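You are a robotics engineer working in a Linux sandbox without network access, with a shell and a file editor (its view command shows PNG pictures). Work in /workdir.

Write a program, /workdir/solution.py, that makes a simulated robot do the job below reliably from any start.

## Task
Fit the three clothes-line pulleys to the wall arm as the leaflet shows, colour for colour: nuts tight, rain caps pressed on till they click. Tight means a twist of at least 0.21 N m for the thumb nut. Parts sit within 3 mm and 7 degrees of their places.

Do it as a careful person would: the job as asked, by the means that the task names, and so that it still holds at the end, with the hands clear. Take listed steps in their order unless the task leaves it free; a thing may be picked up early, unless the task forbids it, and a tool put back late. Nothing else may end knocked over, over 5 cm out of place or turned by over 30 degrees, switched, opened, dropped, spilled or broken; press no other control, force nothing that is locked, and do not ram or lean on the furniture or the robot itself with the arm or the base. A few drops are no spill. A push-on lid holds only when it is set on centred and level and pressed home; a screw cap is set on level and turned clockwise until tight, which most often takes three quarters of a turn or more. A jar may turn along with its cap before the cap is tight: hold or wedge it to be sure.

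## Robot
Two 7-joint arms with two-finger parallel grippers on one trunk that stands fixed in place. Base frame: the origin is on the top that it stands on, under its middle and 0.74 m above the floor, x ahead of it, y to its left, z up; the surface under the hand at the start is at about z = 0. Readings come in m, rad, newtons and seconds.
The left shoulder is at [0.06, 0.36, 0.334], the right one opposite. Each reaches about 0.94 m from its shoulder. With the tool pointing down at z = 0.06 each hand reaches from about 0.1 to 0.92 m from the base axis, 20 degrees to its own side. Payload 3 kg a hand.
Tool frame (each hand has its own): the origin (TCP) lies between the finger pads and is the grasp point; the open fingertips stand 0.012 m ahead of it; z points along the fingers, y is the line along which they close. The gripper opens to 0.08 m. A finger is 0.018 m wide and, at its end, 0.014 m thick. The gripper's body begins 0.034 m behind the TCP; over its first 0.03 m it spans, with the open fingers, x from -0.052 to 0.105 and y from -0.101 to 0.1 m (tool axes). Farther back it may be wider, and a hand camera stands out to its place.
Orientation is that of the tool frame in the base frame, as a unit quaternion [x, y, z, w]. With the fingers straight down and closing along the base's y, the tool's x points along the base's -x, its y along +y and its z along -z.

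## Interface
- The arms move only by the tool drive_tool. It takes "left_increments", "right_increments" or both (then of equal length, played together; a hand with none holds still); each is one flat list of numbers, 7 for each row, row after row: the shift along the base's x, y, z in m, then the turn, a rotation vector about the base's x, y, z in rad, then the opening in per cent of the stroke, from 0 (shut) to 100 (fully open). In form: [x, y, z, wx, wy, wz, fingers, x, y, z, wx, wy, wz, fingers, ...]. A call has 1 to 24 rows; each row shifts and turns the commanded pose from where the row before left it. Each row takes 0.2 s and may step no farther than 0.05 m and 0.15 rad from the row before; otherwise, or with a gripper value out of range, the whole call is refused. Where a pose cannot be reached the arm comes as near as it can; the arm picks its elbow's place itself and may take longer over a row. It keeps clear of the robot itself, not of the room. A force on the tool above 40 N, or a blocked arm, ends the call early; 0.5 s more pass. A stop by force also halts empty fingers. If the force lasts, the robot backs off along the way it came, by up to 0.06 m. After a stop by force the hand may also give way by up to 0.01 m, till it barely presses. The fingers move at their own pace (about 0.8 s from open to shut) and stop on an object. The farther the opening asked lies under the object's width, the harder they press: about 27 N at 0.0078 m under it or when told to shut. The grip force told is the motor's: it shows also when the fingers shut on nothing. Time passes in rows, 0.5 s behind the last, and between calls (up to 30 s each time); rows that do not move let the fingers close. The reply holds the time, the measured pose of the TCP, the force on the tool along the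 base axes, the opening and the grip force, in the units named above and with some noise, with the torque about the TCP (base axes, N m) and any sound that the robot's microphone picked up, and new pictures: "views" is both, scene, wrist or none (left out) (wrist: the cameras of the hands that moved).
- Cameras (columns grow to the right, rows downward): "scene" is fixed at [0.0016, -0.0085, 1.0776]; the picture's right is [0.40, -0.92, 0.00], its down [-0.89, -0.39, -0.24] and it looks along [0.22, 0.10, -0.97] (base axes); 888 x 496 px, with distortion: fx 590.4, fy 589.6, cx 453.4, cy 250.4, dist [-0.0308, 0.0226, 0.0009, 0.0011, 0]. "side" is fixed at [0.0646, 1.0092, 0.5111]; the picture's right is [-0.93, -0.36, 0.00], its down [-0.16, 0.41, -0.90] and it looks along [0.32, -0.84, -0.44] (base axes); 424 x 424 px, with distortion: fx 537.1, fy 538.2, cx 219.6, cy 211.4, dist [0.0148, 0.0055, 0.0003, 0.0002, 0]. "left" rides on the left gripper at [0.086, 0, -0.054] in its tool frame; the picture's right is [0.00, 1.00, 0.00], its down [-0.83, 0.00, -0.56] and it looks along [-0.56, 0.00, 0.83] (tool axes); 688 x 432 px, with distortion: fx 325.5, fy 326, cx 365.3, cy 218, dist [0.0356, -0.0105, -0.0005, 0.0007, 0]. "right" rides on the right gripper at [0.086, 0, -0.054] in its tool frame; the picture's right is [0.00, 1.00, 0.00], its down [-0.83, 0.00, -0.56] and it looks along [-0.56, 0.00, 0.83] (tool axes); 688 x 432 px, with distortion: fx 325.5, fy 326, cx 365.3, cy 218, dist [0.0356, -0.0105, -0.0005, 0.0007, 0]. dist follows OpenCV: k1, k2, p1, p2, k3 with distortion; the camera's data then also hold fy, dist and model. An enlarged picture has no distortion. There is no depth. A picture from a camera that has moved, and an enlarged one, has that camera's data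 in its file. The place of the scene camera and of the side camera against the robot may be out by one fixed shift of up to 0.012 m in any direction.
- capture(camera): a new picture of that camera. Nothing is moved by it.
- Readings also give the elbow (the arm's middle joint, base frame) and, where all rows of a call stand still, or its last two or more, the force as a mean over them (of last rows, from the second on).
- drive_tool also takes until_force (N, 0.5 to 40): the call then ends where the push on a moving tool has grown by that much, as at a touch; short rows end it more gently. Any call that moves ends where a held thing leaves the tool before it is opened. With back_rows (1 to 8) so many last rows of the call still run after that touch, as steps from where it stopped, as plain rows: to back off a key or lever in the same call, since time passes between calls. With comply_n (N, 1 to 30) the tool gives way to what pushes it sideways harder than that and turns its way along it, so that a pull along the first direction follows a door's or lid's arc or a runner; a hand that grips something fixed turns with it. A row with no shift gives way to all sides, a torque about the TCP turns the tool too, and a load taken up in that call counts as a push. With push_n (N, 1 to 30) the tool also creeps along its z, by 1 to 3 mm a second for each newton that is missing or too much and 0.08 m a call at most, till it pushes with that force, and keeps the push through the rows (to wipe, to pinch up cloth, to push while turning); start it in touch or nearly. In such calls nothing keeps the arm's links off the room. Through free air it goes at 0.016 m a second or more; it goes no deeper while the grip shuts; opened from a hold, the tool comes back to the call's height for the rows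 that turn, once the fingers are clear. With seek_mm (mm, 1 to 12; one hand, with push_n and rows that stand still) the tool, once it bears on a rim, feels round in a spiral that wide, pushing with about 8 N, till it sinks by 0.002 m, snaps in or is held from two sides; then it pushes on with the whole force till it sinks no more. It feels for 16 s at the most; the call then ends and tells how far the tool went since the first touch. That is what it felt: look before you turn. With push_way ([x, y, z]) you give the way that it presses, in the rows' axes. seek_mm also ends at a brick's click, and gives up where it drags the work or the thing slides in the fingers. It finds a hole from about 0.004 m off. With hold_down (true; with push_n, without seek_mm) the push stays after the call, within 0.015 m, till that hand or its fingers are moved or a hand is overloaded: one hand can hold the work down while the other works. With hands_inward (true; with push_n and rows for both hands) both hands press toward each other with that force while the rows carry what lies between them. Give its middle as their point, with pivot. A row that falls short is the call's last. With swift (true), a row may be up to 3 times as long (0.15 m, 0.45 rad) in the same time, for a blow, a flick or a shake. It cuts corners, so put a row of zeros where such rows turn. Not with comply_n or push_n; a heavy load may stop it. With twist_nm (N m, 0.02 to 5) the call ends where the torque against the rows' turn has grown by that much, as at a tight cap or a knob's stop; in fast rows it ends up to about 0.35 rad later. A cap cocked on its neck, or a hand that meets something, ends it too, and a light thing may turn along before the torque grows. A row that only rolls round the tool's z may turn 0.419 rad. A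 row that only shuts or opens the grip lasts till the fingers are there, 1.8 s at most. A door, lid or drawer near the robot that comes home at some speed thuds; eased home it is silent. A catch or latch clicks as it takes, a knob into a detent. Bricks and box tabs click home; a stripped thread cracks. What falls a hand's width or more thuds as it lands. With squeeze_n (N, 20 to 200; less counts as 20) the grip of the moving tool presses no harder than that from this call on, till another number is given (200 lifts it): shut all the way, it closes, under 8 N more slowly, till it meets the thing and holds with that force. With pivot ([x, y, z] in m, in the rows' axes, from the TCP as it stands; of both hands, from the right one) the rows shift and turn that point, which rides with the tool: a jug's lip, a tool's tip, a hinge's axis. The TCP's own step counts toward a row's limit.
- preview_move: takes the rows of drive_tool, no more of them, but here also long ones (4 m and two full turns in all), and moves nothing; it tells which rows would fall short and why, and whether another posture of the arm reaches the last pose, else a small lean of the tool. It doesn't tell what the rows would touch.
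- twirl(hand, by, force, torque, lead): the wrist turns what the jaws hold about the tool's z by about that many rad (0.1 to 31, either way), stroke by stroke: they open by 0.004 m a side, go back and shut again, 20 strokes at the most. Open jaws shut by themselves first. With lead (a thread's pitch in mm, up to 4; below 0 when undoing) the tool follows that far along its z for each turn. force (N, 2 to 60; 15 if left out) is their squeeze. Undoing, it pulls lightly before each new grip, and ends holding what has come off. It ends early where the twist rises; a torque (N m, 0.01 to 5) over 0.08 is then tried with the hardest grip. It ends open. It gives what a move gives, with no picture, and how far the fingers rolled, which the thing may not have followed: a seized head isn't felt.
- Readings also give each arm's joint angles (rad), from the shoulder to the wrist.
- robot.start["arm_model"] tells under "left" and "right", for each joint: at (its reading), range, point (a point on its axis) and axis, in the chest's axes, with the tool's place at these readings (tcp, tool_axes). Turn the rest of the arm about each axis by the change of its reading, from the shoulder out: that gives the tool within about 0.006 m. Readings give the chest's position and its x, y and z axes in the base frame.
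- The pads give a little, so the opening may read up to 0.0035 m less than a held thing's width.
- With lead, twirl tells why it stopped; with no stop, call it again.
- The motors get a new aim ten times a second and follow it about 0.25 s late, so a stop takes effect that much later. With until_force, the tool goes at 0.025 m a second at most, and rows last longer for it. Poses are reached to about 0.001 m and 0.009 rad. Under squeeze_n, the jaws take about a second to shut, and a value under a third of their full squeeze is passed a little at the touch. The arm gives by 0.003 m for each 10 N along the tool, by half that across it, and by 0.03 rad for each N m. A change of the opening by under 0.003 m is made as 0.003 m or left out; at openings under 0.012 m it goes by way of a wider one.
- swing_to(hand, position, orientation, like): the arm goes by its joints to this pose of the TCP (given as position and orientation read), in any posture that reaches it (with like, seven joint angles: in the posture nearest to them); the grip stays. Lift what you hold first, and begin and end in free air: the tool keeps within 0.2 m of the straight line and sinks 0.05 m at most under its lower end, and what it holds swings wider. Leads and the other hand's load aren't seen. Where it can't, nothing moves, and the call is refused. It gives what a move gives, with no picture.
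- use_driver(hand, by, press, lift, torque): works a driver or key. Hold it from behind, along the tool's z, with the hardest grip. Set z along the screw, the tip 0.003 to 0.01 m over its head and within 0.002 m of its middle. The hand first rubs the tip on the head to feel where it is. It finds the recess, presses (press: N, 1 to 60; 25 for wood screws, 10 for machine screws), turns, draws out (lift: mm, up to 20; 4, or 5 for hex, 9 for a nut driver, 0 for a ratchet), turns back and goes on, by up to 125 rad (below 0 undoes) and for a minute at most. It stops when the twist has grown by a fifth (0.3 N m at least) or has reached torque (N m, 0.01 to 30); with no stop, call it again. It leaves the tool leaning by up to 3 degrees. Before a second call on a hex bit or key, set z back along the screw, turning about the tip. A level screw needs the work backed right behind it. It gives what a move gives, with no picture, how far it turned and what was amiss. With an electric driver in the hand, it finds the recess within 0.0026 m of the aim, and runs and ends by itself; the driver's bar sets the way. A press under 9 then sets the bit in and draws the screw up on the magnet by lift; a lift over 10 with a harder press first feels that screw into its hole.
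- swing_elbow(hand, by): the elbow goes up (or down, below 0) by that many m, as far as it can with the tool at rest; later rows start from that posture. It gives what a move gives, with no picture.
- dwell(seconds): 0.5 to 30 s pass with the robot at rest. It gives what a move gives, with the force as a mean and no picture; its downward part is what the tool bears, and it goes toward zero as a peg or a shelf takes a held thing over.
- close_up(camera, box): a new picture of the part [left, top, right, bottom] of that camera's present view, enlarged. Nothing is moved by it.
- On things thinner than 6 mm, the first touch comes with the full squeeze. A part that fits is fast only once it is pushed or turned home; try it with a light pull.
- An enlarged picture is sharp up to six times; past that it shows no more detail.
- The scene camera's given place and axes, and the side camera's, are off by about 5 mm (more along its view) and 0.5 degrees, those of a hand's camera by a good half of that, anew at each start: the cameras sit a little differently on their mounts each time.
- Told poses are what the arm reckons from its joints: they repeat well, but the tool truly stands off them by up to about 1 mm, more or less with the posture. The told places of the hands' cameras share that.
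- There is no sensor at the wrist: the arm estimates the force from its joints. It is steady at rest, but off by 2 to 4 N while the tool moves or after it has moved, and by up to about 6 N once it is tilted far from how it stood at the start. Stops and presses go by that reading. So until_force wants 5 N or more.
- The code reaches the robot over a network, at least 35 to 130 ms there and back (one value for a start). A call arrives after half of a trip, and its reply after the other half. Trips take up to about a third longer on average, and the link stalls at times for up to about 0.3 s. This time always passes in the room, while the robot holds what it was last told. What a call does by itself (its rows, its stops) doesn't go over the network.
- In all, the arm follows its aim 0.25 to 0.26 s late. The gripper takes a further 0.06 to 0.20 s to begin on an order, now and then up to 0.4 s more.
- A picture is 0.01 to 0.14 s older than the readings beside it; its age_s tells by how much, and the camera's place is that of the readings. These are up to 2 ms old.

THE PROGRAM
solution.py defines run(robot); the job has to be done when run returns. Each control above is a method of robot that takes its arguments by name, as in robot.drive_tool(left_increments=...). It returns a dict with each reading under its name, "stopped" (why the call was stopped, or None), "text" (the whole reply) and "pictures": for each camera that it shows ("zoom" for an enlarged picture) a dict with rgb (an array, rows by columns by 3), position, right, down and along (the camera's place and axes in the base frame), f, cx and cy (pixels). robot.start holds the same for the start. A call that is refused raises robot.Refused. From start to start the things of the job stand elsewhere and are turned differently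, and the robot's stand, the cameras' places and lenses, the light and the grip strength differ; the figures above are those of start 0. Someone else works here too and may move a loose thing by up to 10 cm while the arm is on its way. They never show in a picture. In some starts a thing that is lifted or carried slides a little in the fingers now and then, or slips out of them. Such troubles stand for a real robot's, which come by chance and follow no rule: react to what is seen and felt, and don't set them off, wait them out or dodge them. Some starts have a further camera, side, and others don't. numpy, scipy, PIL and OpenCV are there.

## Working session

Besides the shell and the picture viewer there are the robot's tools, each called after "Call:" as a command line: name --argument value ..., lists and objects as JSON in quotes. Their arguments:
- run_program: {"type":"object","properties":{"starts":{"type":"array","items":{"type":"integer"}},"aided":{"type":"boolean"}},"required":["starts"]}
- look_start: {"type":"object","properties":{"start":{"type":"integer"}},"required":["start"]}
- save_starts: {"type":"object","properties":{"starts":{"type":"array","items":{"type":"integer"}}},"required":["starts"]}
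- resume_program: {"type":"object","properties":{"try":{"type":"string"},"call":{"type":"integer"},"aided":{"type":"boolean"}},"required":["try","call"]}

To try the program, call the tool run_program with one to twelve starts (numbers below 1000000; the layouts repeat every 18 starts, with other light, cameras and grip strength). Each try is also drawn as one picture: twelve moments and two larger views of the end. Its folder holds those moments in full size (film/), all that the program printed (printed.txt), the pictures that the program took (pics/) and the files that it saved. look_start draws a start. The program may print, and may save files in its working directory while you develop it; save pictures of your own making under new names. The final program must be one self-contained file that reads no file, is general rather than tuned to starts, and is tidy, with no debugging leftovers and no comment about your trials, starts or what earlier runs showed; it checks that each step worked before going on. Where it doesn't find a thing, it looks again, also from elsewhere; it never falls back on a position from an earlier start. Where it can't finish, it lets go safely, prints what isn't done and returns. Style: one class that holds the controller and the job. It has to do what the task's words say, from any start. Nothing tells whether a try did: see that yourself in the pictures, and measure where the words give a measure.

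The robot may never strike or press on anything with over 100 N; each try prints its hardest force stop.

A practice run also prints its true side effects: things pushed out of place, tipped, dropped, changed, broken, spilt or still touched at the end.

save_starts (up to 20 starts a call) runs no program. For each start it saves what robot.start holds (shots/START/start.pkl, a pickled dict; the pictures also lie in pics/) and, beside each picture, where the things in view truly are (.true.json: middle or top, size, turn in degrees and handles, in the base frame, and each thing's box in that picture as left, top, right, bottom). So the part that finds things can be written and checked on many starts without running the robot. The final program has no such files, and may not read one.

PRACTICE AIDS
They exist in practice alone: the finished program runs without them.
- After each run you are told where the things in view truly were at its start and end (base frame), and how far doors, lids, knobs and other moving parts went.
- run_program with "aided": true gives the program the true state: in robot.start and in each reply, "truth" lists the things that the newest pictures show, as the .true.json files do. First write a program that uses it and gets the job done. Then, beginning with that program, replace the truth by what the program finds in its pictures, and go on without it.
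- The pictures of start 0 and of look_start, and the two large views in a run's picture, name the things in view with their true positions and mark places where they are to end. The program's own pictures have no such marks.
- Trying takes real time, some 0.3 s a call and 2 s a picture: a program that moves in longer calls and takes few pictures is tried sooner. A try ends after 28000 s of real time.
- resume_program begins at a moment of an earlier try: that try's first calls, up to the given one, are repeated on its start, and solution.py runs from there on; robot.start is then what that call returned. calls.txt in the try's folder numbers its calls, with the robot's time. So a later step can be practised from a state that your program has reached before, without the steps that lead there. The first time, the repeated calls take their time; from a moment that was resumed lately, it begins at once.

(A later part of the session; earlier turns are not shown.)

View /workdir/dev/m_scene_0.png

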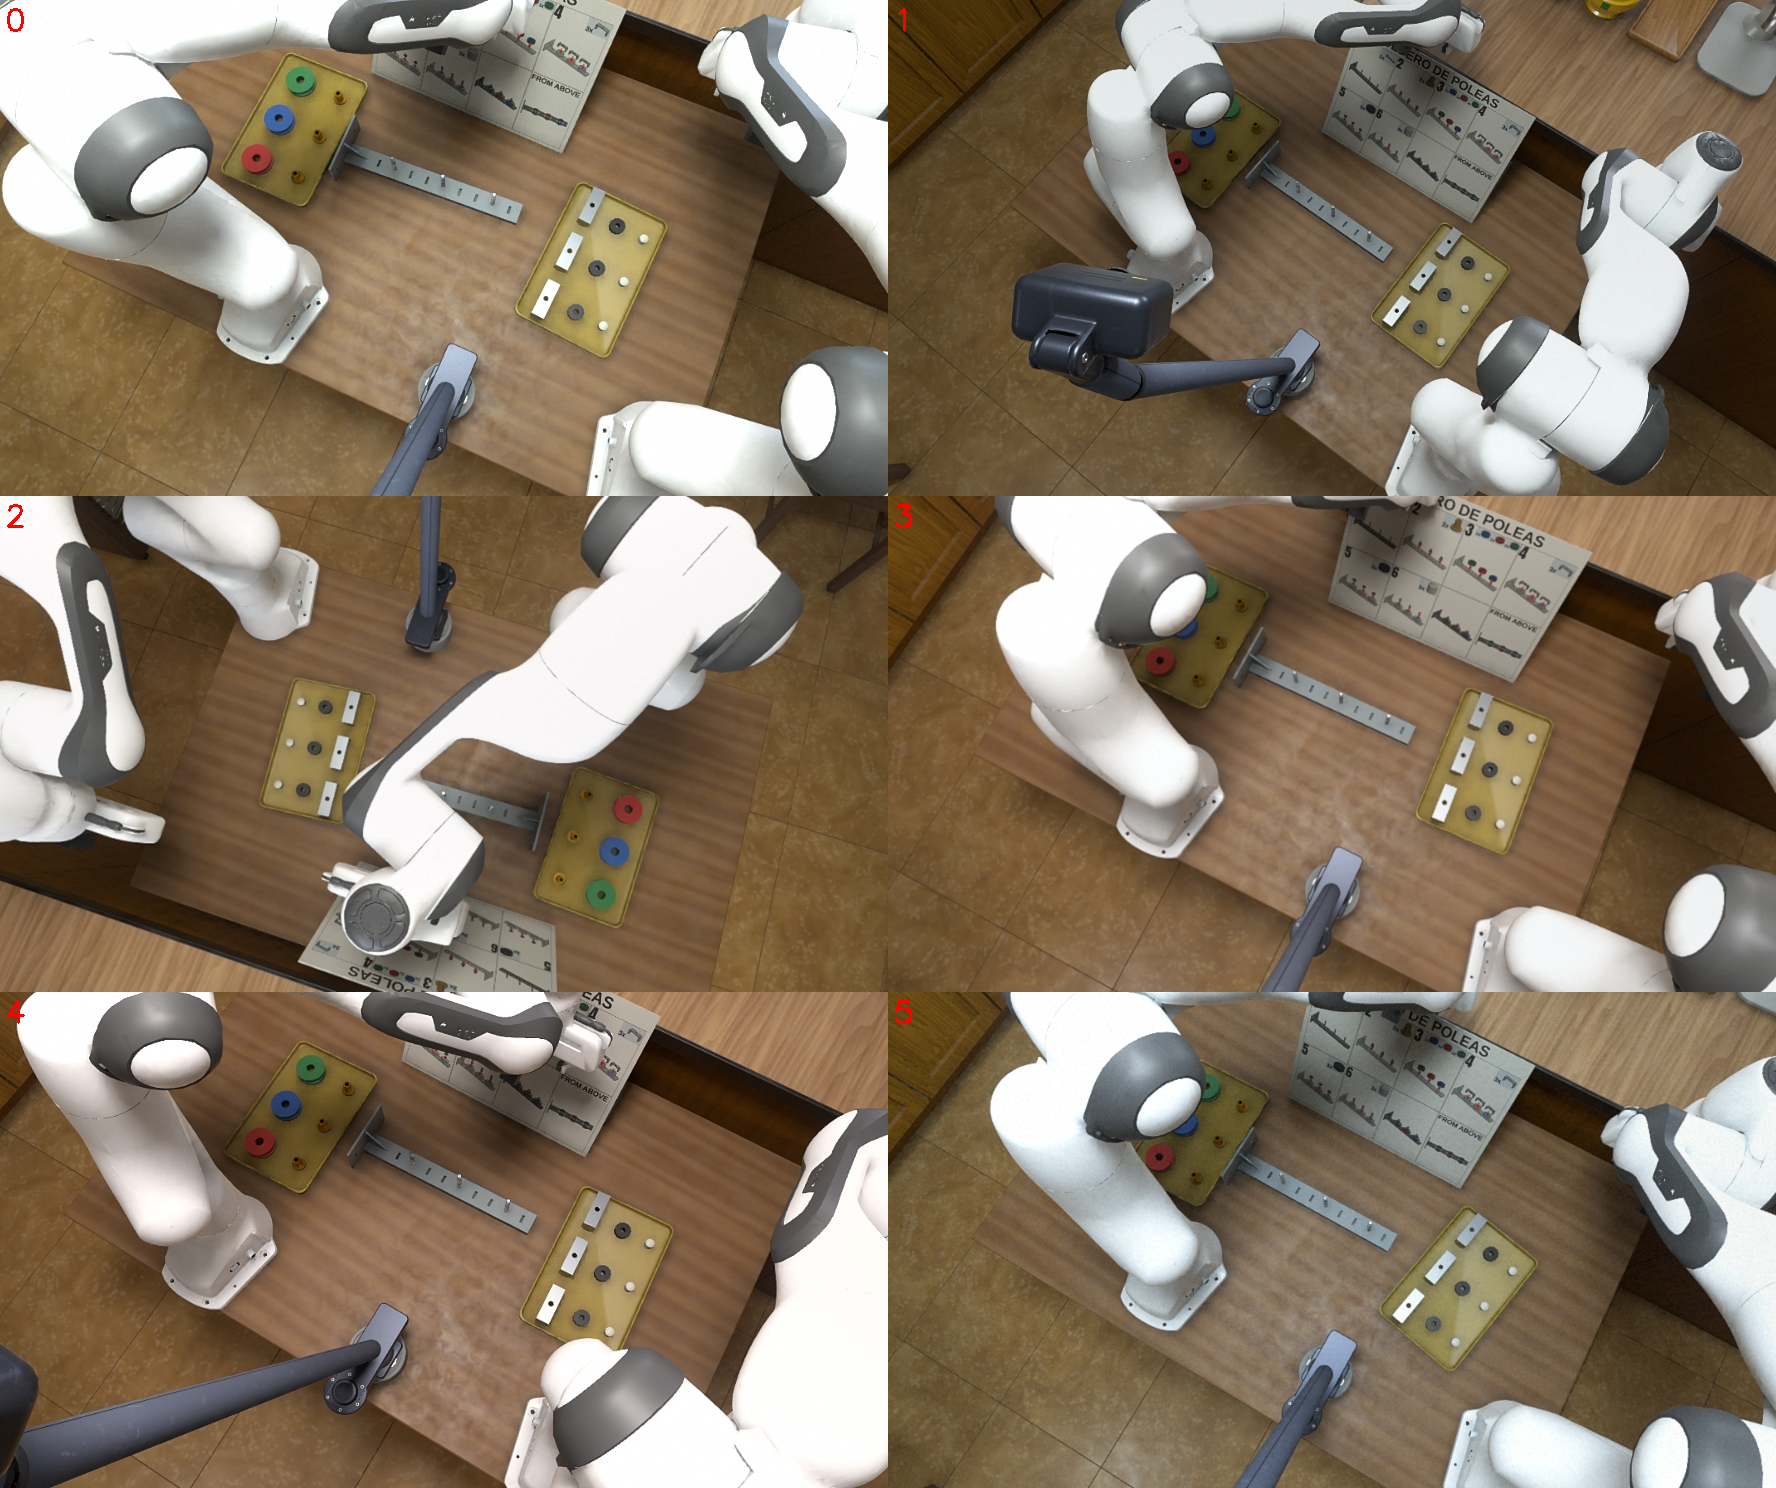

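View /workdir/dev/m_scene_1.png

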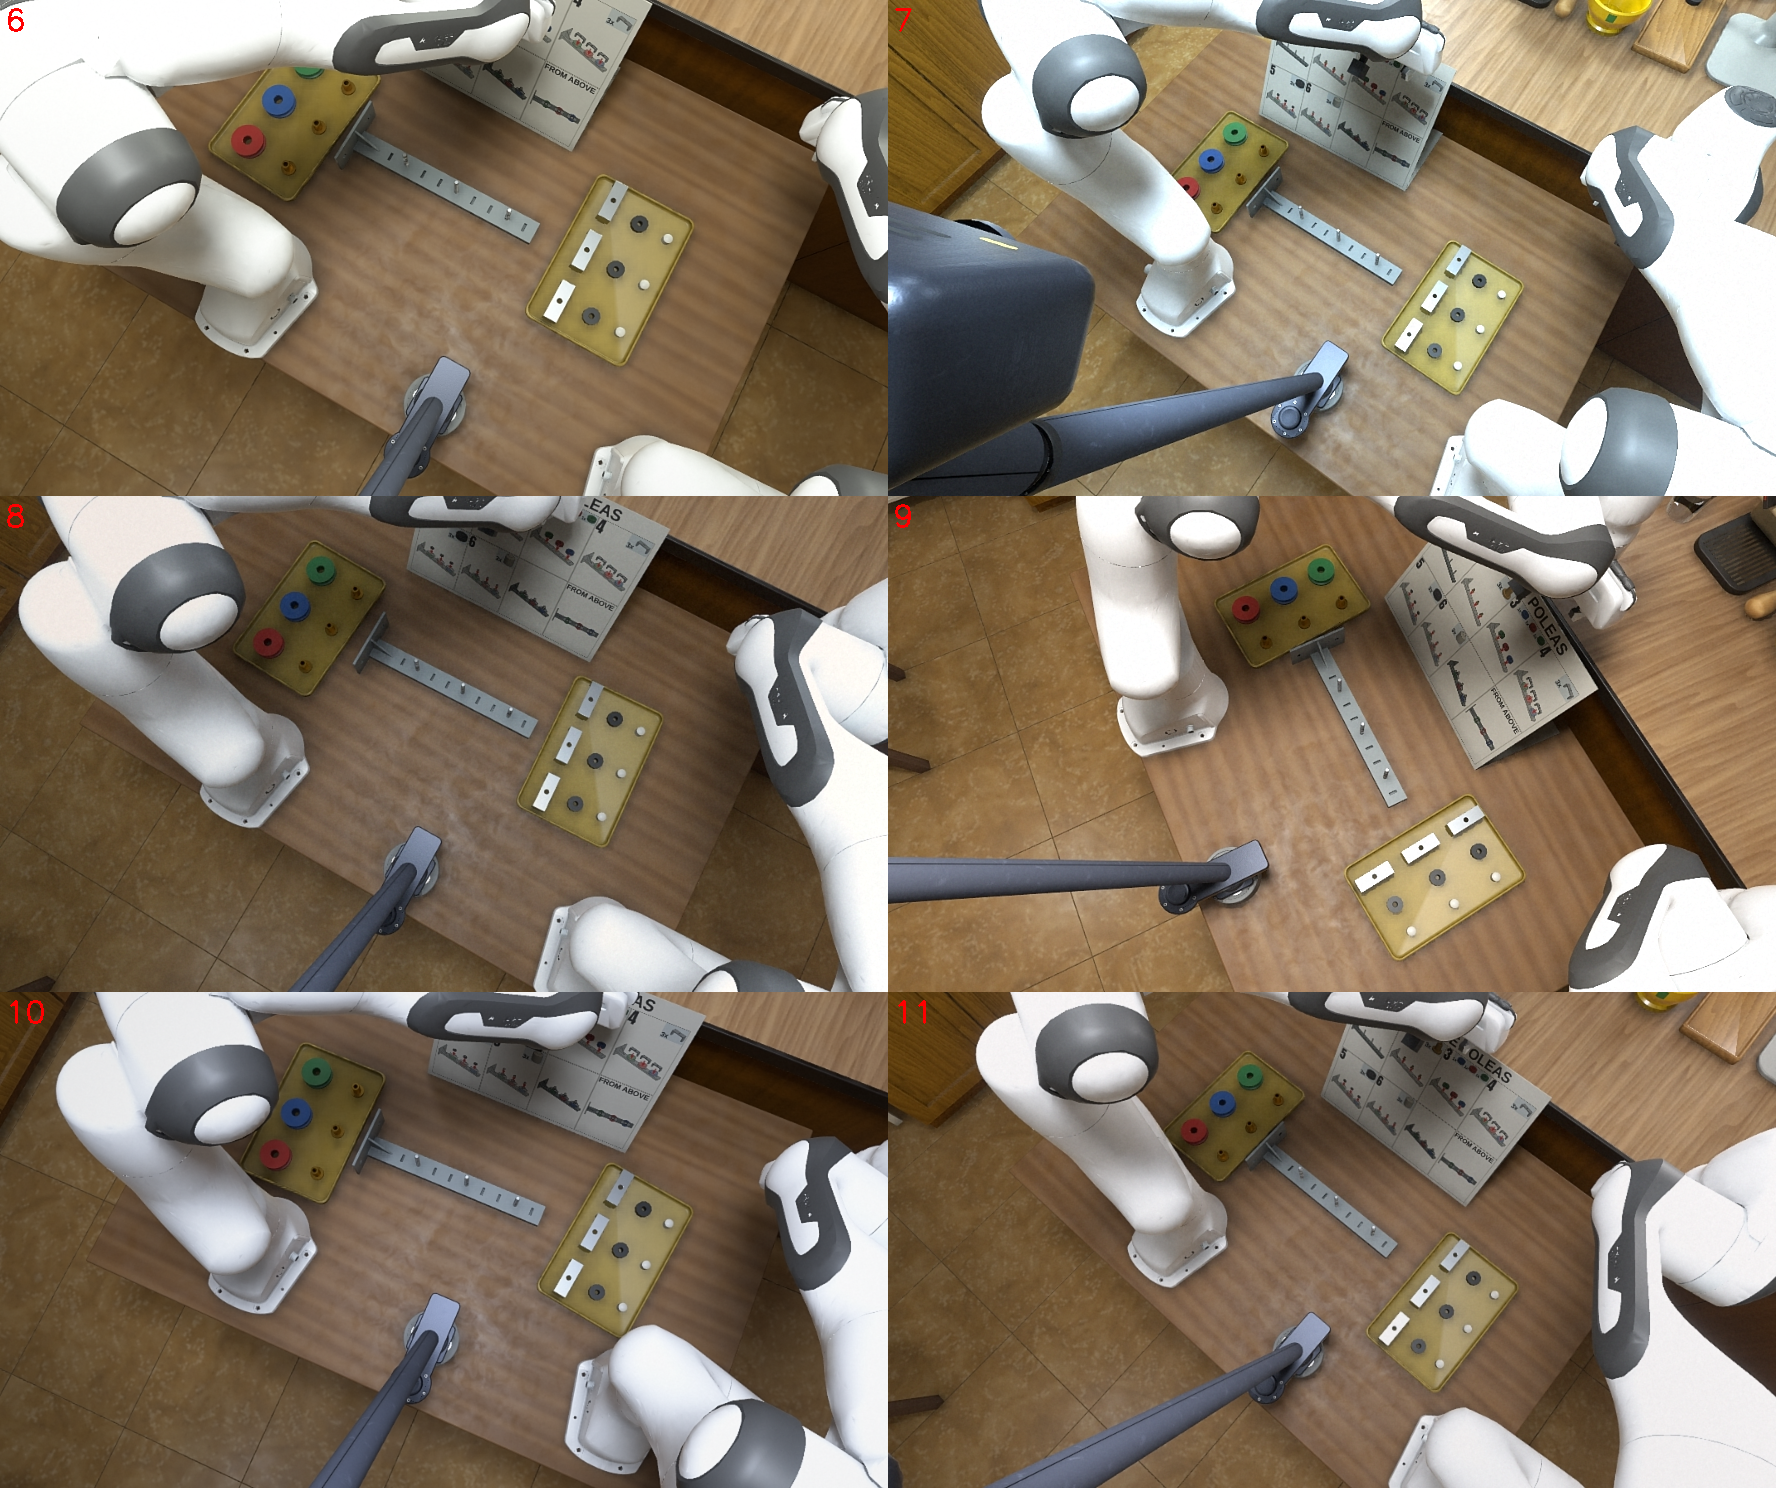

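View /workdir/dev/m_scene_2.png

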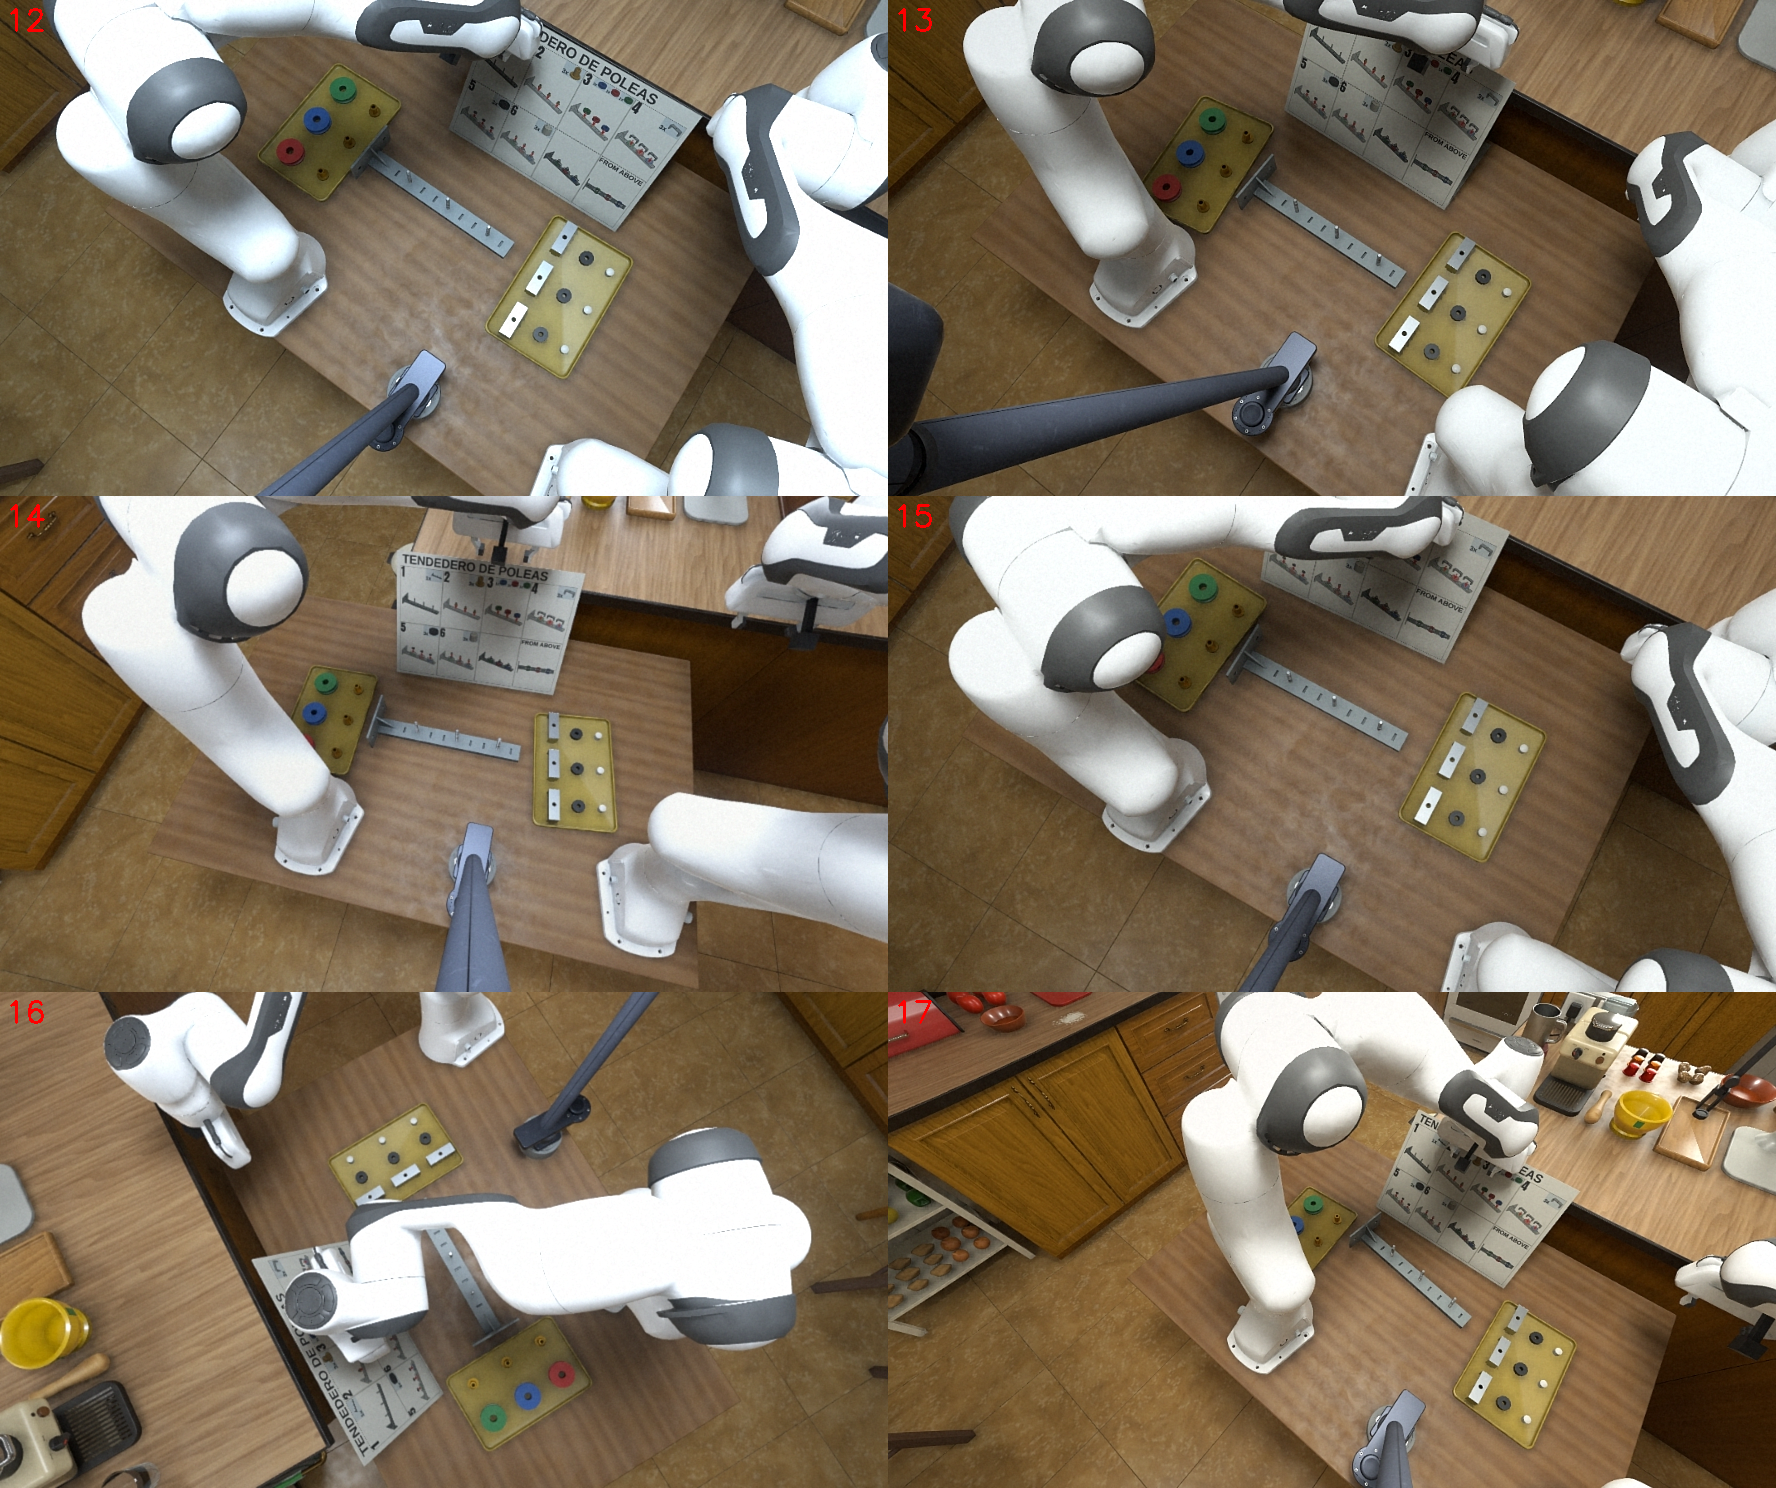

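```bash
cd /workdir; python3 -c "
import json,pickle,glob
for s in range(18):
    d=pickle.load(open(f'shots/{s}/start.pkl','rb'))
    T={}
    for f in glob.glob(f'shots/{s}/pics/*.true.json'):
        for t in json.load(open(f))['things']:
            T[(t['name'],tuple(t['centre']))]=t
    print('---',s,list(d['pictures']),d['left_position'],d['right_position'],d['pictures']['scene']['position'], d['chest position'], d['left_elbow'])
    names=sorted(set(k[0] for k in T))
    for n in names:
        ts=[t for k,t in sorted(T.items()) if k[0]==n]
        print('  ',n,ts[0]['size'],[(t['centre'][:2],t['yaw']) for t in ts], ts[0]['foot_top_z'])
" | cut -c1-220 > dev/layouts.txt; head -40 dev/layouts.txt; grep -- '---\|wall arm' dev/layouts.txt; cut -d'[' -f1,2 dev/layouts.txt | grep -v -- --- | sort | uniq -c
```

```text
--- 0 ['scene', 'right', 'left', 'side'] [0.5151, 0.1945, 0.2953] [0.5535, -0.2481, 0.3061] [ 0.0016 -0.0085  1.0776] [-0.0, 0.0001, 0.3343] [0.0918, 0.3429, 0.6589]
   axle bush [0.026, 0.026, 0.024] [([0.253, 0.428], -90.0), ([0.345, 0.428], -90.0), ([0.437, 0.428], -90.0)] [0.004, 0.028]
   blue pulley [0.058, 0.058, 0.018] [([0.345, 0.515], -90.0)] [0.004, 0.022]
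   green pulley [0.058, 0.058, 0.018] [([0.437, 0.515], -90.0)] [0.004, 0.022]
   line guard [0.07, 0.024, 0.032] [([0.219, -0.098], -4.0), ([0.318, -0.105], -4.0), ([0.417, -0.113], -4.0)] [0.004, 0.036]
   rain cap [0.016, 0.016, 0.017] [([0.218, -0.212], -94.0), ([0.31, -0.219], -94.0), ([0.401, -0.226], -94.0)] [0.004, 0.021]
   red pulley [0.058, 0.058, 0.018] [([0.253, 0.515], -90.0)] [0.004, 0.022]
   thumb nut [0.03, 0.03, 0.014] [([0.222, -0.159], -94.0), ([0.314, -0.165], -94.0), ([0.405, -0.172], -94.0)] [0.004, 0.018]
   wall arm [0.36, 0.12, 0.068] [([0.345, 0.185], -87.0)] [0.0, 0.068]
--- 1 ['scene', 'right', 'left', 'side'] [0.6408, 0.1326, 0.3489] [0.5579, -0.3826, 0.3013] [-0.1145 -0.1917  1.4061] [0.0001, -0.0001, 0.3342] [0.2008, 0.3122, 0.6251]
   axle bush [0.026, 0.026, 0.024] [([0.231, 0.424], -91.0), ([0.323, 0.423], -91.0), ([0.415, 0.423], -91.0)] [0.004, 0.028]
   blue pulley [0.058, 0.058, 0.018] [([0.324, 0.51], -91.0)] [0.004, 0.022]
   green pulley [0.058, 0.058, 0.018] [([0.416, 0.51], -91.0)] [0.004, 0.022]
   line guard [0.07, 0.024, 0.032] [([0.234, -0.107], -2.0), ([0.334, -0.11], -2.0), ([0.433, -0.113], -2.0)] [0.004, 0.036]
   rain cap [0.016, 0.016, 0.017] [([0.238, -0.222], -92.0), ([0.33, -0.224], -92.0), ([0.422, -0.227], -92.0)] [0.004, 0.021]
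   red pulley [0.058, 0.058, 0.018] [([0.232, 0.511], -91.0)] [0.004, 0.022]
   thumb nut [0.03, 0.03, 0.014] [([0.24, -0.168], -92.0), ([0.332, -0.17], -92.0), ([0.424, -0.173], -92.0)] [0.004, 0.018]
   wall arm [0.36, 0.12, 0.068] [([0.338, 0.162], -91.0)] [0.0, 0.068]
--- 2 ['scene', 'right', 'left', 'side'] [0.5225, 0.1405, 0.2957] [0.5372, -0.304, 0.3403] [0.424  0.1908 1.1364] [-0.0001, -0.0001, 0.3337] [0.1141, 0.3311, 0.655]
   axle bush [0.026, 0.026, 0.024] [([0.251, 0.429], -93.0), ([0.343, 0.425], -93.0), ([0.435, 0.42], -93.0)] [0.004, 0.028]
   blue pulley [0.058, 0.058, 0.018] [([0.348, 0.512], -93.0)] [0.004, 0.022]
   green pulley [0.058, 0.058, 0.018] [([0.44, 0.507], -93.0)] [0.004, 0.022]
   line guard [0.07, 0.024, 0.032] [([0.225, -0.101], 5.0), ([0.324, -0.092], 5.0), ([0.423, -0.084], 5.0)] [0.004, 0.036]
   rain cap [0.016, 0.016, 0.017] [([0.243, -0.214], -85.0), ([0.334, -0.206], -85.0), ([0.426, -0.198], -85.0)] [0.004, 0.021]
   red pulley [0.058, 0.058, 0.018] [([0.256, 0.516], -93.0)] [0.004, 0.022]
   thumb nut [0.03, 0.03, 0.014] [([0.238, -0.16], -85.0), ([0.329, -0.152], -85.0), ([0.421, -0.144], -85.0)] [0.004, 0.018]
   wall arm [0.36, 0.12, 0.068] [([0.342, 0.167], -89.0)] [0.0, 0.068]
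--- 3 ['scene', 'right', 'left', 'side'] [0.6366, 0.2153, 0.2565] [0.5676, -0.3602, 0.293] [ 0.0312 -0.0066  1.1049] [-0.0, -0.0, 0.3341] [0.206, 0.33, 0.6251]
   axle bush [0.026, 0.026, 0.024] [([0.253, 0.428], -90.0), ([0.345, 0.428], -90.0), ([0.437, 0.428], -90.0)] [0.004, 0.028]
   blue pulley [0.058, 0.058, 0.018] [([0.345, 0.515], -90.0)] [0.004, 0.022]
   green pulley [0.058, 0.058, 0.018] [([0.437, 0.515], -90.0)] [0.004, 0.022]
   line guard [0.07, 0.024, 0.032] [([0.236, -0.119], 2.0), ([0.336, -0.115], 2.0), ([0.435, -0.111], 2.0)] [0.004, 0.036]
   rain cap [0.016, 0.016, 0.017] [([0.248, -0.233], -88.0), ([0.34, -0.229], -88.0), ([0.432, -0.225], -88.0)] [0.004, 0.021]
   red pulley [0.058, 0.058, 0.018] [([0.253, 0.515], -90.0)] [0.004, 0.022]
   thumb nut [0.03, 0.03, 0.014] [([0.246, -0.179], -88.0), ([0.338, -0.175], -88.0), ([0.43, -0.171], -88.0)] [0.004, 0.018]
   wall arm [0.36, 0.12, 0.068] [([0.335, 0.17], -90.0)] [0.0, 0.068]
--- 4 ['scene', 'right', 'left', 'side'] [0.5163, -0.0027, 0.2634] [0.4401, -0.5075, 0.3372] [-0.0376 -0.1714  1.1097] [0.0001, -0.0001, 0.3341] [0.169, 0.277, 0.6309]
   axle bush [0.026, 0.026, 0.024] [([0.231, 0.328], -89.0), ([0.323, 0.33], -89.0), ([0.415, 0.333], -89.0)] [0.004, 0.028]
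   blue pulley [0.058, 0.058, 0.018] [([0.321, 0.417], -89.0)] [0.004, 0.022]
   green pulley [0.058, 0.058, 0.018] [([0.413, 0.419], -89.0)] [0.004, 0.022]
--- 0 ['scene', 'right', 'left', 'side'] [0.5151, 0.1945, 0.2953] [0.5535, -0.2481, 0.3061] [ 0.0016 -0.0085  1.0776] [-0.0, 0.0001, 0.3343] [0.0918, 0.3429, 0.6589]
   wall arm [0.36, 0.12, 0.068] [([0.345, 0.185], -87.0)] [0.0, 0.068]
--- 1 ['scene', 'right', 'left', 'side'] [0.6408, 0.1326, 0.3489] [0.5579, -0.3826, 0.3013] [-0.1145 -0.1917  1.4061] [0.0001, -0.0001, 0.3342] [0.2008, 0.3122, 0.6251]
   wall arm [0.36, 0.12, 0.068] [([0.338, 0.162], -91.0)] [0.0, 0.068]
--- 2 ['scene', 'right', 'left', 'side'] [0.5225, 0.1405, 0.2957] [0.5372, -0.304, 0.3403] [0.424  0.1908 1.1364] [-0.0001, -0.0001, 0.3337] [0.1141, 0.3311, 0.655]
   wall arm [0.36, 0.12, 0.068] [([0.342, 0.167], -89.0)] [0.0, 0.068]
--- 3 ['scene', 'right', 'left', 'side'] [0.6366, 0.2153, 0.2565] [0.5676, -0.3602, 0.293] [ 0.0312 -0.0066  1.1049] [-0.0, -0.0, 0.3341] [0.206, 0.33, 0.6251]
   wall arm [0.36, 0.12, 0.068] [([0.335, 0.17], -90.0)] [0.0, 0.068]
--- 4 ['scene', 'right', 'left', 'side'] [0.5163, -0.0027, 0.2634] [0.4401, -0.5075, 0.3372] [-0.0376 -0.1714  1.1097] [0.0001, -0.0001, 0.3341] [0.169, 0.277, 0.6309]
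   wall arm [0.36, 0.12, 0.068] [([0.342, 0.06], -89.0)] [0.0, 0.068]
--- 5 ['scene', 'right', 'left', 'side'] [0.609, 0.172, 0.2909] [0.5289, -0.2931, 0.2712] [ 0.0246 -0.015   1.076 ] [0.0, 0.0, 0.3338] [0.1787, 0.3219, 0.6362]
   wall arm [0.36, 0.12, 0.068] [([0.286, 0.189], -90.0)] [0.0, 0.068]
--- 6 ['scene', 'right', 'left', 'side'] [0.5, 0.2023, 0.2846] [0.532, -0.3391, 0.309] [ 0.0361 -0.0204  1.1173] [-0.0, 0.0001, 0.3341] [0.077, 0.3332, 0.6589]
   wall arm [0.36, 0.12, 0.068] [([0.335, 0.17], -90.0)] [0.0, 0.068]
--- 7 ['scene', 'right', 'left', 'side'] [0.5209, 0.1973, 0.3233] [0.4889, -0.2977, 0.3032] [-0.0716 -0.1134  1.049 ] [-0.0, -0.0002, 0.3341] [0.0861, 0.3448, 0.6589]
   wall arm [0.36, 0.12, 0.068] [([0.285, 0.17], -90.0)] [0.0, 0.068]
--- 8 ['scene', 'right', 'left', 'side'] [0.5805, 0.1236, 0.2863] [0.5048, -0.3444, 0.2974] [ 0.0759 -0.0471  1.0757] [-0.0001, 0.0001, 0.3341] [0.1691, 0.3141, 0.6381]
   wall arm [0.36, 0.12, 0.068] [([0.34, 0.106], -89.0)] [0.0, 0.068]
--- 9 ['scene', 'right', 'left', 'side'] [0.6549, 0.1314, 0.327] [0.5432, -0.3648, 0.2589] [ 0.1517 -0.1723  1.082 ] [-0.0, -0.0003, 0.334] [0.217, 0.309, 0.6162]
   wall arm [0.36, 0.12, 0.068] [([0.335, 0.17], -90.0)] [0.0, 0.068]
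--- 10 ['scene', 'right', 'left', 'side'] [0.5309, 0.0178, 0.2784] [0.4049, -0.4524, 0.2456] [ 0.0216 -0.0478  1.1035] [-0.0001, -0.0, 0.3339] [0.168, 0.287, 0.633]
   wall arm [0.36, 0.12, 0.068] [([0.291, 0.081], -90.0)] [0.0, 0.068]
--- 11 ['scene', 'right', 'left', 'side'] [0.5518, 0.1394, 0.3388] [0.4511, -0.2963, 0.352] [ 0.0197 -0.0987  1.0685] [0.0, 0.0, 0.3341] [0.1259, 0.3288, 0.6521]
   wall arm [0.36, 0.12, 0.068] [([0.285, 0.17], -90.0)] [0.0, 0.068]
--- 12 ['scene', 'right', 'left', 'side'] [0.5514, 0.2342, 0.2828] [0.564, -0.2515, 0.3408] [ 0.043  -0.0656  1.0891] [0.0001, -0.0001, 0.3341] [0.121, 0.343, 0.655]
   wall arm [0.36, 0.12, 0.068] [([0.343, 0.187], -91.0)] [0.0, 0.068]
--- 13 ['scene', 'right', 'left', 'side'] [0.5574, 0.0498, 0.3228] [0.502, -0.4039, 0.2762] [-0.0555 -0.1566  1.0711] [0.0, -0.0, 0.3341] [0.1642, 0.298, 0.6383]
   wall arm [0.36, 0.12, 0.068] [([0.289, 0.106], -91.0)] [0.0, 0.068]
--- 14 ['scene', 'right', 'left', 'side'] [0.5562, 0.0623, 0.3414] [0.5056, -0.4439, 0.3144] [-0.0958  0.0144  0.8757] [0.0001, -0.0001, 0.334] [0.1549, 0.3049, 0.642]
   wall arm [0.36, 0.12, 0.068] [([0.285, 0.12], -90.0)] [0.0, 0.068]
--- 15 ['scene', 'right', 'left', 'side'] [0.5861, 0.1738, 0.2678] [0.5424, -0.3228, 0.2841] [ 0.0723 -0.0217  1.0984] [0.0001, 0.0001, 0.3339] [0.1681, 0.324, 0.64]
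   wall arm [0.36, 0.12, 0.068] [([0.335, 0.17], -90.0)] [0.0, 0.068]
--- 16 ['scene', 'right', 'left', 'side'] [0.5345, 0.1673, 0.2698] [0.5862, -0.2428, 0.2854] [0.3814 0.2708 1.1135] [-0.0, 0.0, 0.3338] [0.1271, 0.332, 0.6522]
   wall arm [0.36, 0.12, 0.068] [([0.335, 0.17], -90.0)] [0.0, 0.068]
--- 17 ['scene', 'right', 'left', 'side'] [0.5614, 0.1752, 0.2528] [0.4945, -0.3516, 0.2528] [-0.0999  0.0463  0.8845] [0.0, 0.0, 0.3339] [0.1541, 0.3271, 0.645]
   wall arm [0.36, 0.12, 0.068] [([0.347, 0.163], -99.0)] [0.0, 0.068]
     18    axle bush [0.026, 0.026, 0.024] 
     18    blue pulley [0.058, 0.058, 0.018] 
     18    green pulley [0.058, 0.058, 0.018] 
     18    line guard [0.07, 0.024, 0.032] 
     18    rain cap [0.016, 0.016, 0.017] 
     18    red pulley [0.058, 0.058, 0.018] 
     18    thumb nut [0.03, 0.03, 0.014] 
     18    wall arm [0.36, 0.12, 0.068] 
```

```bash
cd /workdir; cat > dev/mont2.py <<'EOF'
import pickle, numpy as np, cv2
ims=[]
for s in range(18):
    d=pickle.load(open(f'shots/{s}/start.pkl','rb'))
    im=np.ascontiguousarray(d['pictures']['left']['rgb'][::-1,::-1,::-1])
    im=cv2.resize(im,(460,289),interpolation=cv2.INTER_AREA)
    cv2.putText(im,str(s),(5,30),0,1,(0,0,255),2)
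    ims.append(im)
ims+= [ims[0]*0]*2
m=np.vstack([np.hstack(ims[i:i+4]) for i in range(0,20,4)])
cv2.imwrite('dev/m.png',m)
for s in range(18):
    d=pickle.load(open(f'shots/{s}/start.pkl','rb'))
    print(s,[(c,p['rgb'].shape[:2],p['f'],p['cx'],p['cy']) for c,p in d['pictures'].items() if c!='side'], d['left_orientation'], d['right_orientation'])
EOF
python3 dev/mont2.py
cat > solution.py <<'EOF'
import numpy as np, pickle
from scipy.spatial.transform import Rotation as R
def run(robot):
    st=dict(robot.start)
    def go(hand,p,Rm,g=100,**kw):
        p0=np.array(st[hand+'_position']);R0=R.from_quat(st[hand+'_orientation'])
        d=np.array(p)-p0;w=(Rm*R0.inv()).as_rotvec()
        n=int(max(np.linalg.norm(d)/0.04,np.linalg.norm(w)/0.13,1))+1
        rows=[list(d/n)+list(w/n)+[g]]*n
        for i in range(0,n,24):
            r=robot.drive_tool(**{hand+'_increments':[float(x) for row in rows[i:i+24] for x in row]},**kw)
        st.update(r);print(r['text']);return r
    DOWN=R.from_quat([0,1,0,0])
    def zoom(cam,box):
        r=robot.close_up(camera=cam,box=box)
        print({k:(v if k!='rgb' else v.shape) for k,v in r['pictures']['zoom'].items()})
    print(robot.start.keys(), robot.start.get('truth'))
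    go('left',[0.50,0.18,0.36],R.from_rotvec([0,-0.25,0])*DOWN,views='wrist')
    for b in ([100,40,400,230],[350,40,650,230],[50,190,380,400],[350,190,680,400]):
        zoom('left',b)
    go('left',[0.36,0.17,0.22],DOWN,views='wrist')
    go('left',[0.345,0.14,0.10],DOWN,views='wrist')
    zoom('left',[215,120,515,310])
    zoom('left',[140,250,590,432])
    go('left',[0.345,0.14,0.2],DOWN)
    go('left',[0.345,0.47,0.2],DOWN,views='wrist')
    go('left',[0.345,0.47,0.08],DOWN,views='wrist')
    zoom('left',[215,120,515,310])
    go('right',[0.40,-0.17,0.25],DOWN,views='wrist')
    go('right',[0.31,-0.17,0.08],DOWN,views='wrist')
    zoom('right',[215,120,515,310])
    go('right',[0.31,-0.17,0.08],DOWN,g=0,views='wrist')
    zoom('right',[215,240,515,432])
EOF
```

```text
0 [('scene', (496, 888), 590.4, 453.4, 250.4), ('right', (432, 688), 325.5, 365.3, 218.0), ('left', (432, 688), 325.5, 365.3, 218.0)] [0.001, 1.0, 0.0, 0.0] [0.0, 1.0, 0.0, 0.0]
1 [('scene', (496, 888), 654.5, 453.4, 250.4), ('right', (432, 688), 325.5, 365.3, 218.0), ('left', (432, 688), 325.5, 365.3, 218.0)] [0.0, 1.0, 0.0, 0.001] [0.0, 1.0, 0.0, -0.001]
2 [('scene', (496, 888), 535.8, 453.4, 250.4), ('right', (432, 688), 325.5, 365.3, 218.0), ('left', (432, 688), 325.5, 365.3, 218.0)] [0.0, 1.0, 0.0, 0.0] [0.0, 1.0, 0.0, 0.0]
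3 [('scene', (496, 888), 569.9, 453.4, 250.4), ('right', (432, 688), 325.5, 365.3, 218.0), ('left', (432, 688), 325.5, 365.3, 218.0)] [0.0, 1.0, 0.0, 0.0] [0.0, 1.0, 0.0, 0.0]
4 [('scene', (496, 888), 622.2, 453.4, 250.4), ('right', (432, 688), 325.5, 365.3, 218.0), ('left', (432, 688), 325.5, 365.3, 218.0)] [0.0, 1.0, 0.0, 0.0] [0.0, 1.0, 0.0, 0.001]
5 [('scene', (496, 888), 542.8, 453.4, 250.4), ('right', (432, 688), 325.5, 365.3, 218.0), ('left', (432, 688), 325.5, 365.3, 218.0)] [0.0, 1.0, 0.0, -0.001] [0.0, 1.0, 0.0, 0.0]
6 [('scene', (496, 888), 654.5, 453.4, 250.4), ('right', (432, 688), 325.5, 365.3, 218.0), ('left', (432, 688), 325.5, 365.3, 218.0)] [-0.001, 1.0, -0.001, 0.0] [0.0, 1.0, 0.0, 0.0]
7 [('scene', (496, 888), 508.7, 453.4, 250.4), ('right', (432, 688), 325.5, 365.3, 218.0), ('left', (432, 688), 325.5, 365.3, 218.0)] [0.0, 1.0, 0.0, 0.0] [0.0, 1.0, 0.0, 0.0]
8 [('scene', (496, 888), 561.5, 453.4, 250.4), ('right', (432, 688), 325.5, 365.3, 218.0), ('left', (432, 688), 325.5, 365.3, 218.0)] [0.001, 1.0, 0.0, 0.0] [0.0, 1.0, 0.0, 0.0]
9 [('scene', (496, 888), 571.8, 453.4, 250.4), ('right', (432, 688), 325.5, 365.3, 218.0), ('left', (432, 688), 325.5, 365.3, 218.0)] [0.0, 1.0, 0.0, 0.0] [0.001, 1.0, 0.0, 0.0]
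10 [('scene', (496, 888), 592.2, 453.4, 250.4), ('right', (432, 688), 325.5, 365.3, 218.0), ('left', (432, 688), 325.5, 365.3, 218.0)] [0.0, 1.0, 0.0, 0.0] [0.0, 1.0, 0.0, 0.0]
11 [('scene', (496, 888), 508.6, 453.4, 250.4), ('right', (432, 688), 325.5, 365.3, 218.0), ('left', (432, 688), 325.5, 365.3, 218.0)] [-0.002, 1.0, 0.0, 0.0] [0.0, 1.0, 0.0, 0.001]
12 [('scene', (496, 888), 549.2, 453.4, 250.4), ('right', (432, 688), 325.5, 365.3, 218.0), ('left', (432, 688), 325.5, 365.3, 218.0)] [0.001, 1.0, 0.0, 0.0] [0.001, 1.0, 0.0, 0.0]
13 [('scene', (496, 888), 561.5, 453.4, 250.4), ('right', (432, 688), 325.5, 365.3, 218.0), ('left', (432, 688), 325.5, 365.3, 218.0)] [0.0, 1.0, 0.0, 0.0] [0.0, 1.0, 0.0, 0.0]
14 [('scene', (496, 888), 388.6, 453.4, 250.4), ('right', (432, 688), 325.5, 365.3, 218.0), ('left', (432, 688), 325.5, 365.3, 218.0)] [0.0, 1.0, 0.0, 0.0] [0.001, 1.0, 0.001, 0.003]
15 [('scene', (496, 888), 573.4, 453.4, 250.4), ('right', (432, 688), 325.5, 365.3, 218.0), ('left', (432, 688), 325.5, 365.3, 218.0)] [0.0, 1.0, 0.0, 0.0] [0.0, 1.0, 0.0, 0.0]
16 [('scene', (496, 888), 465.1, 453.4, 250.4), ('right', (432, 688), 325.5, 365.3, 218.0), ('left', (432, 688), 325.5, 365.3, 218.0)] [0.0, 1.0, 0.0, 0.0] [-0.001, 1.0, 0.0, -0.001]
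17 [('scene', (496, 888), 365.1, 453.4, 250.4), ('right', (432, 688), 325.5, 365.3, 218.0), ('left', (432, 688), 325.5, 365.3, 218.0)] [0.0, 1.0, 0.0, 0.0] [0.0, 1.0, 0.0, 0.001]
```

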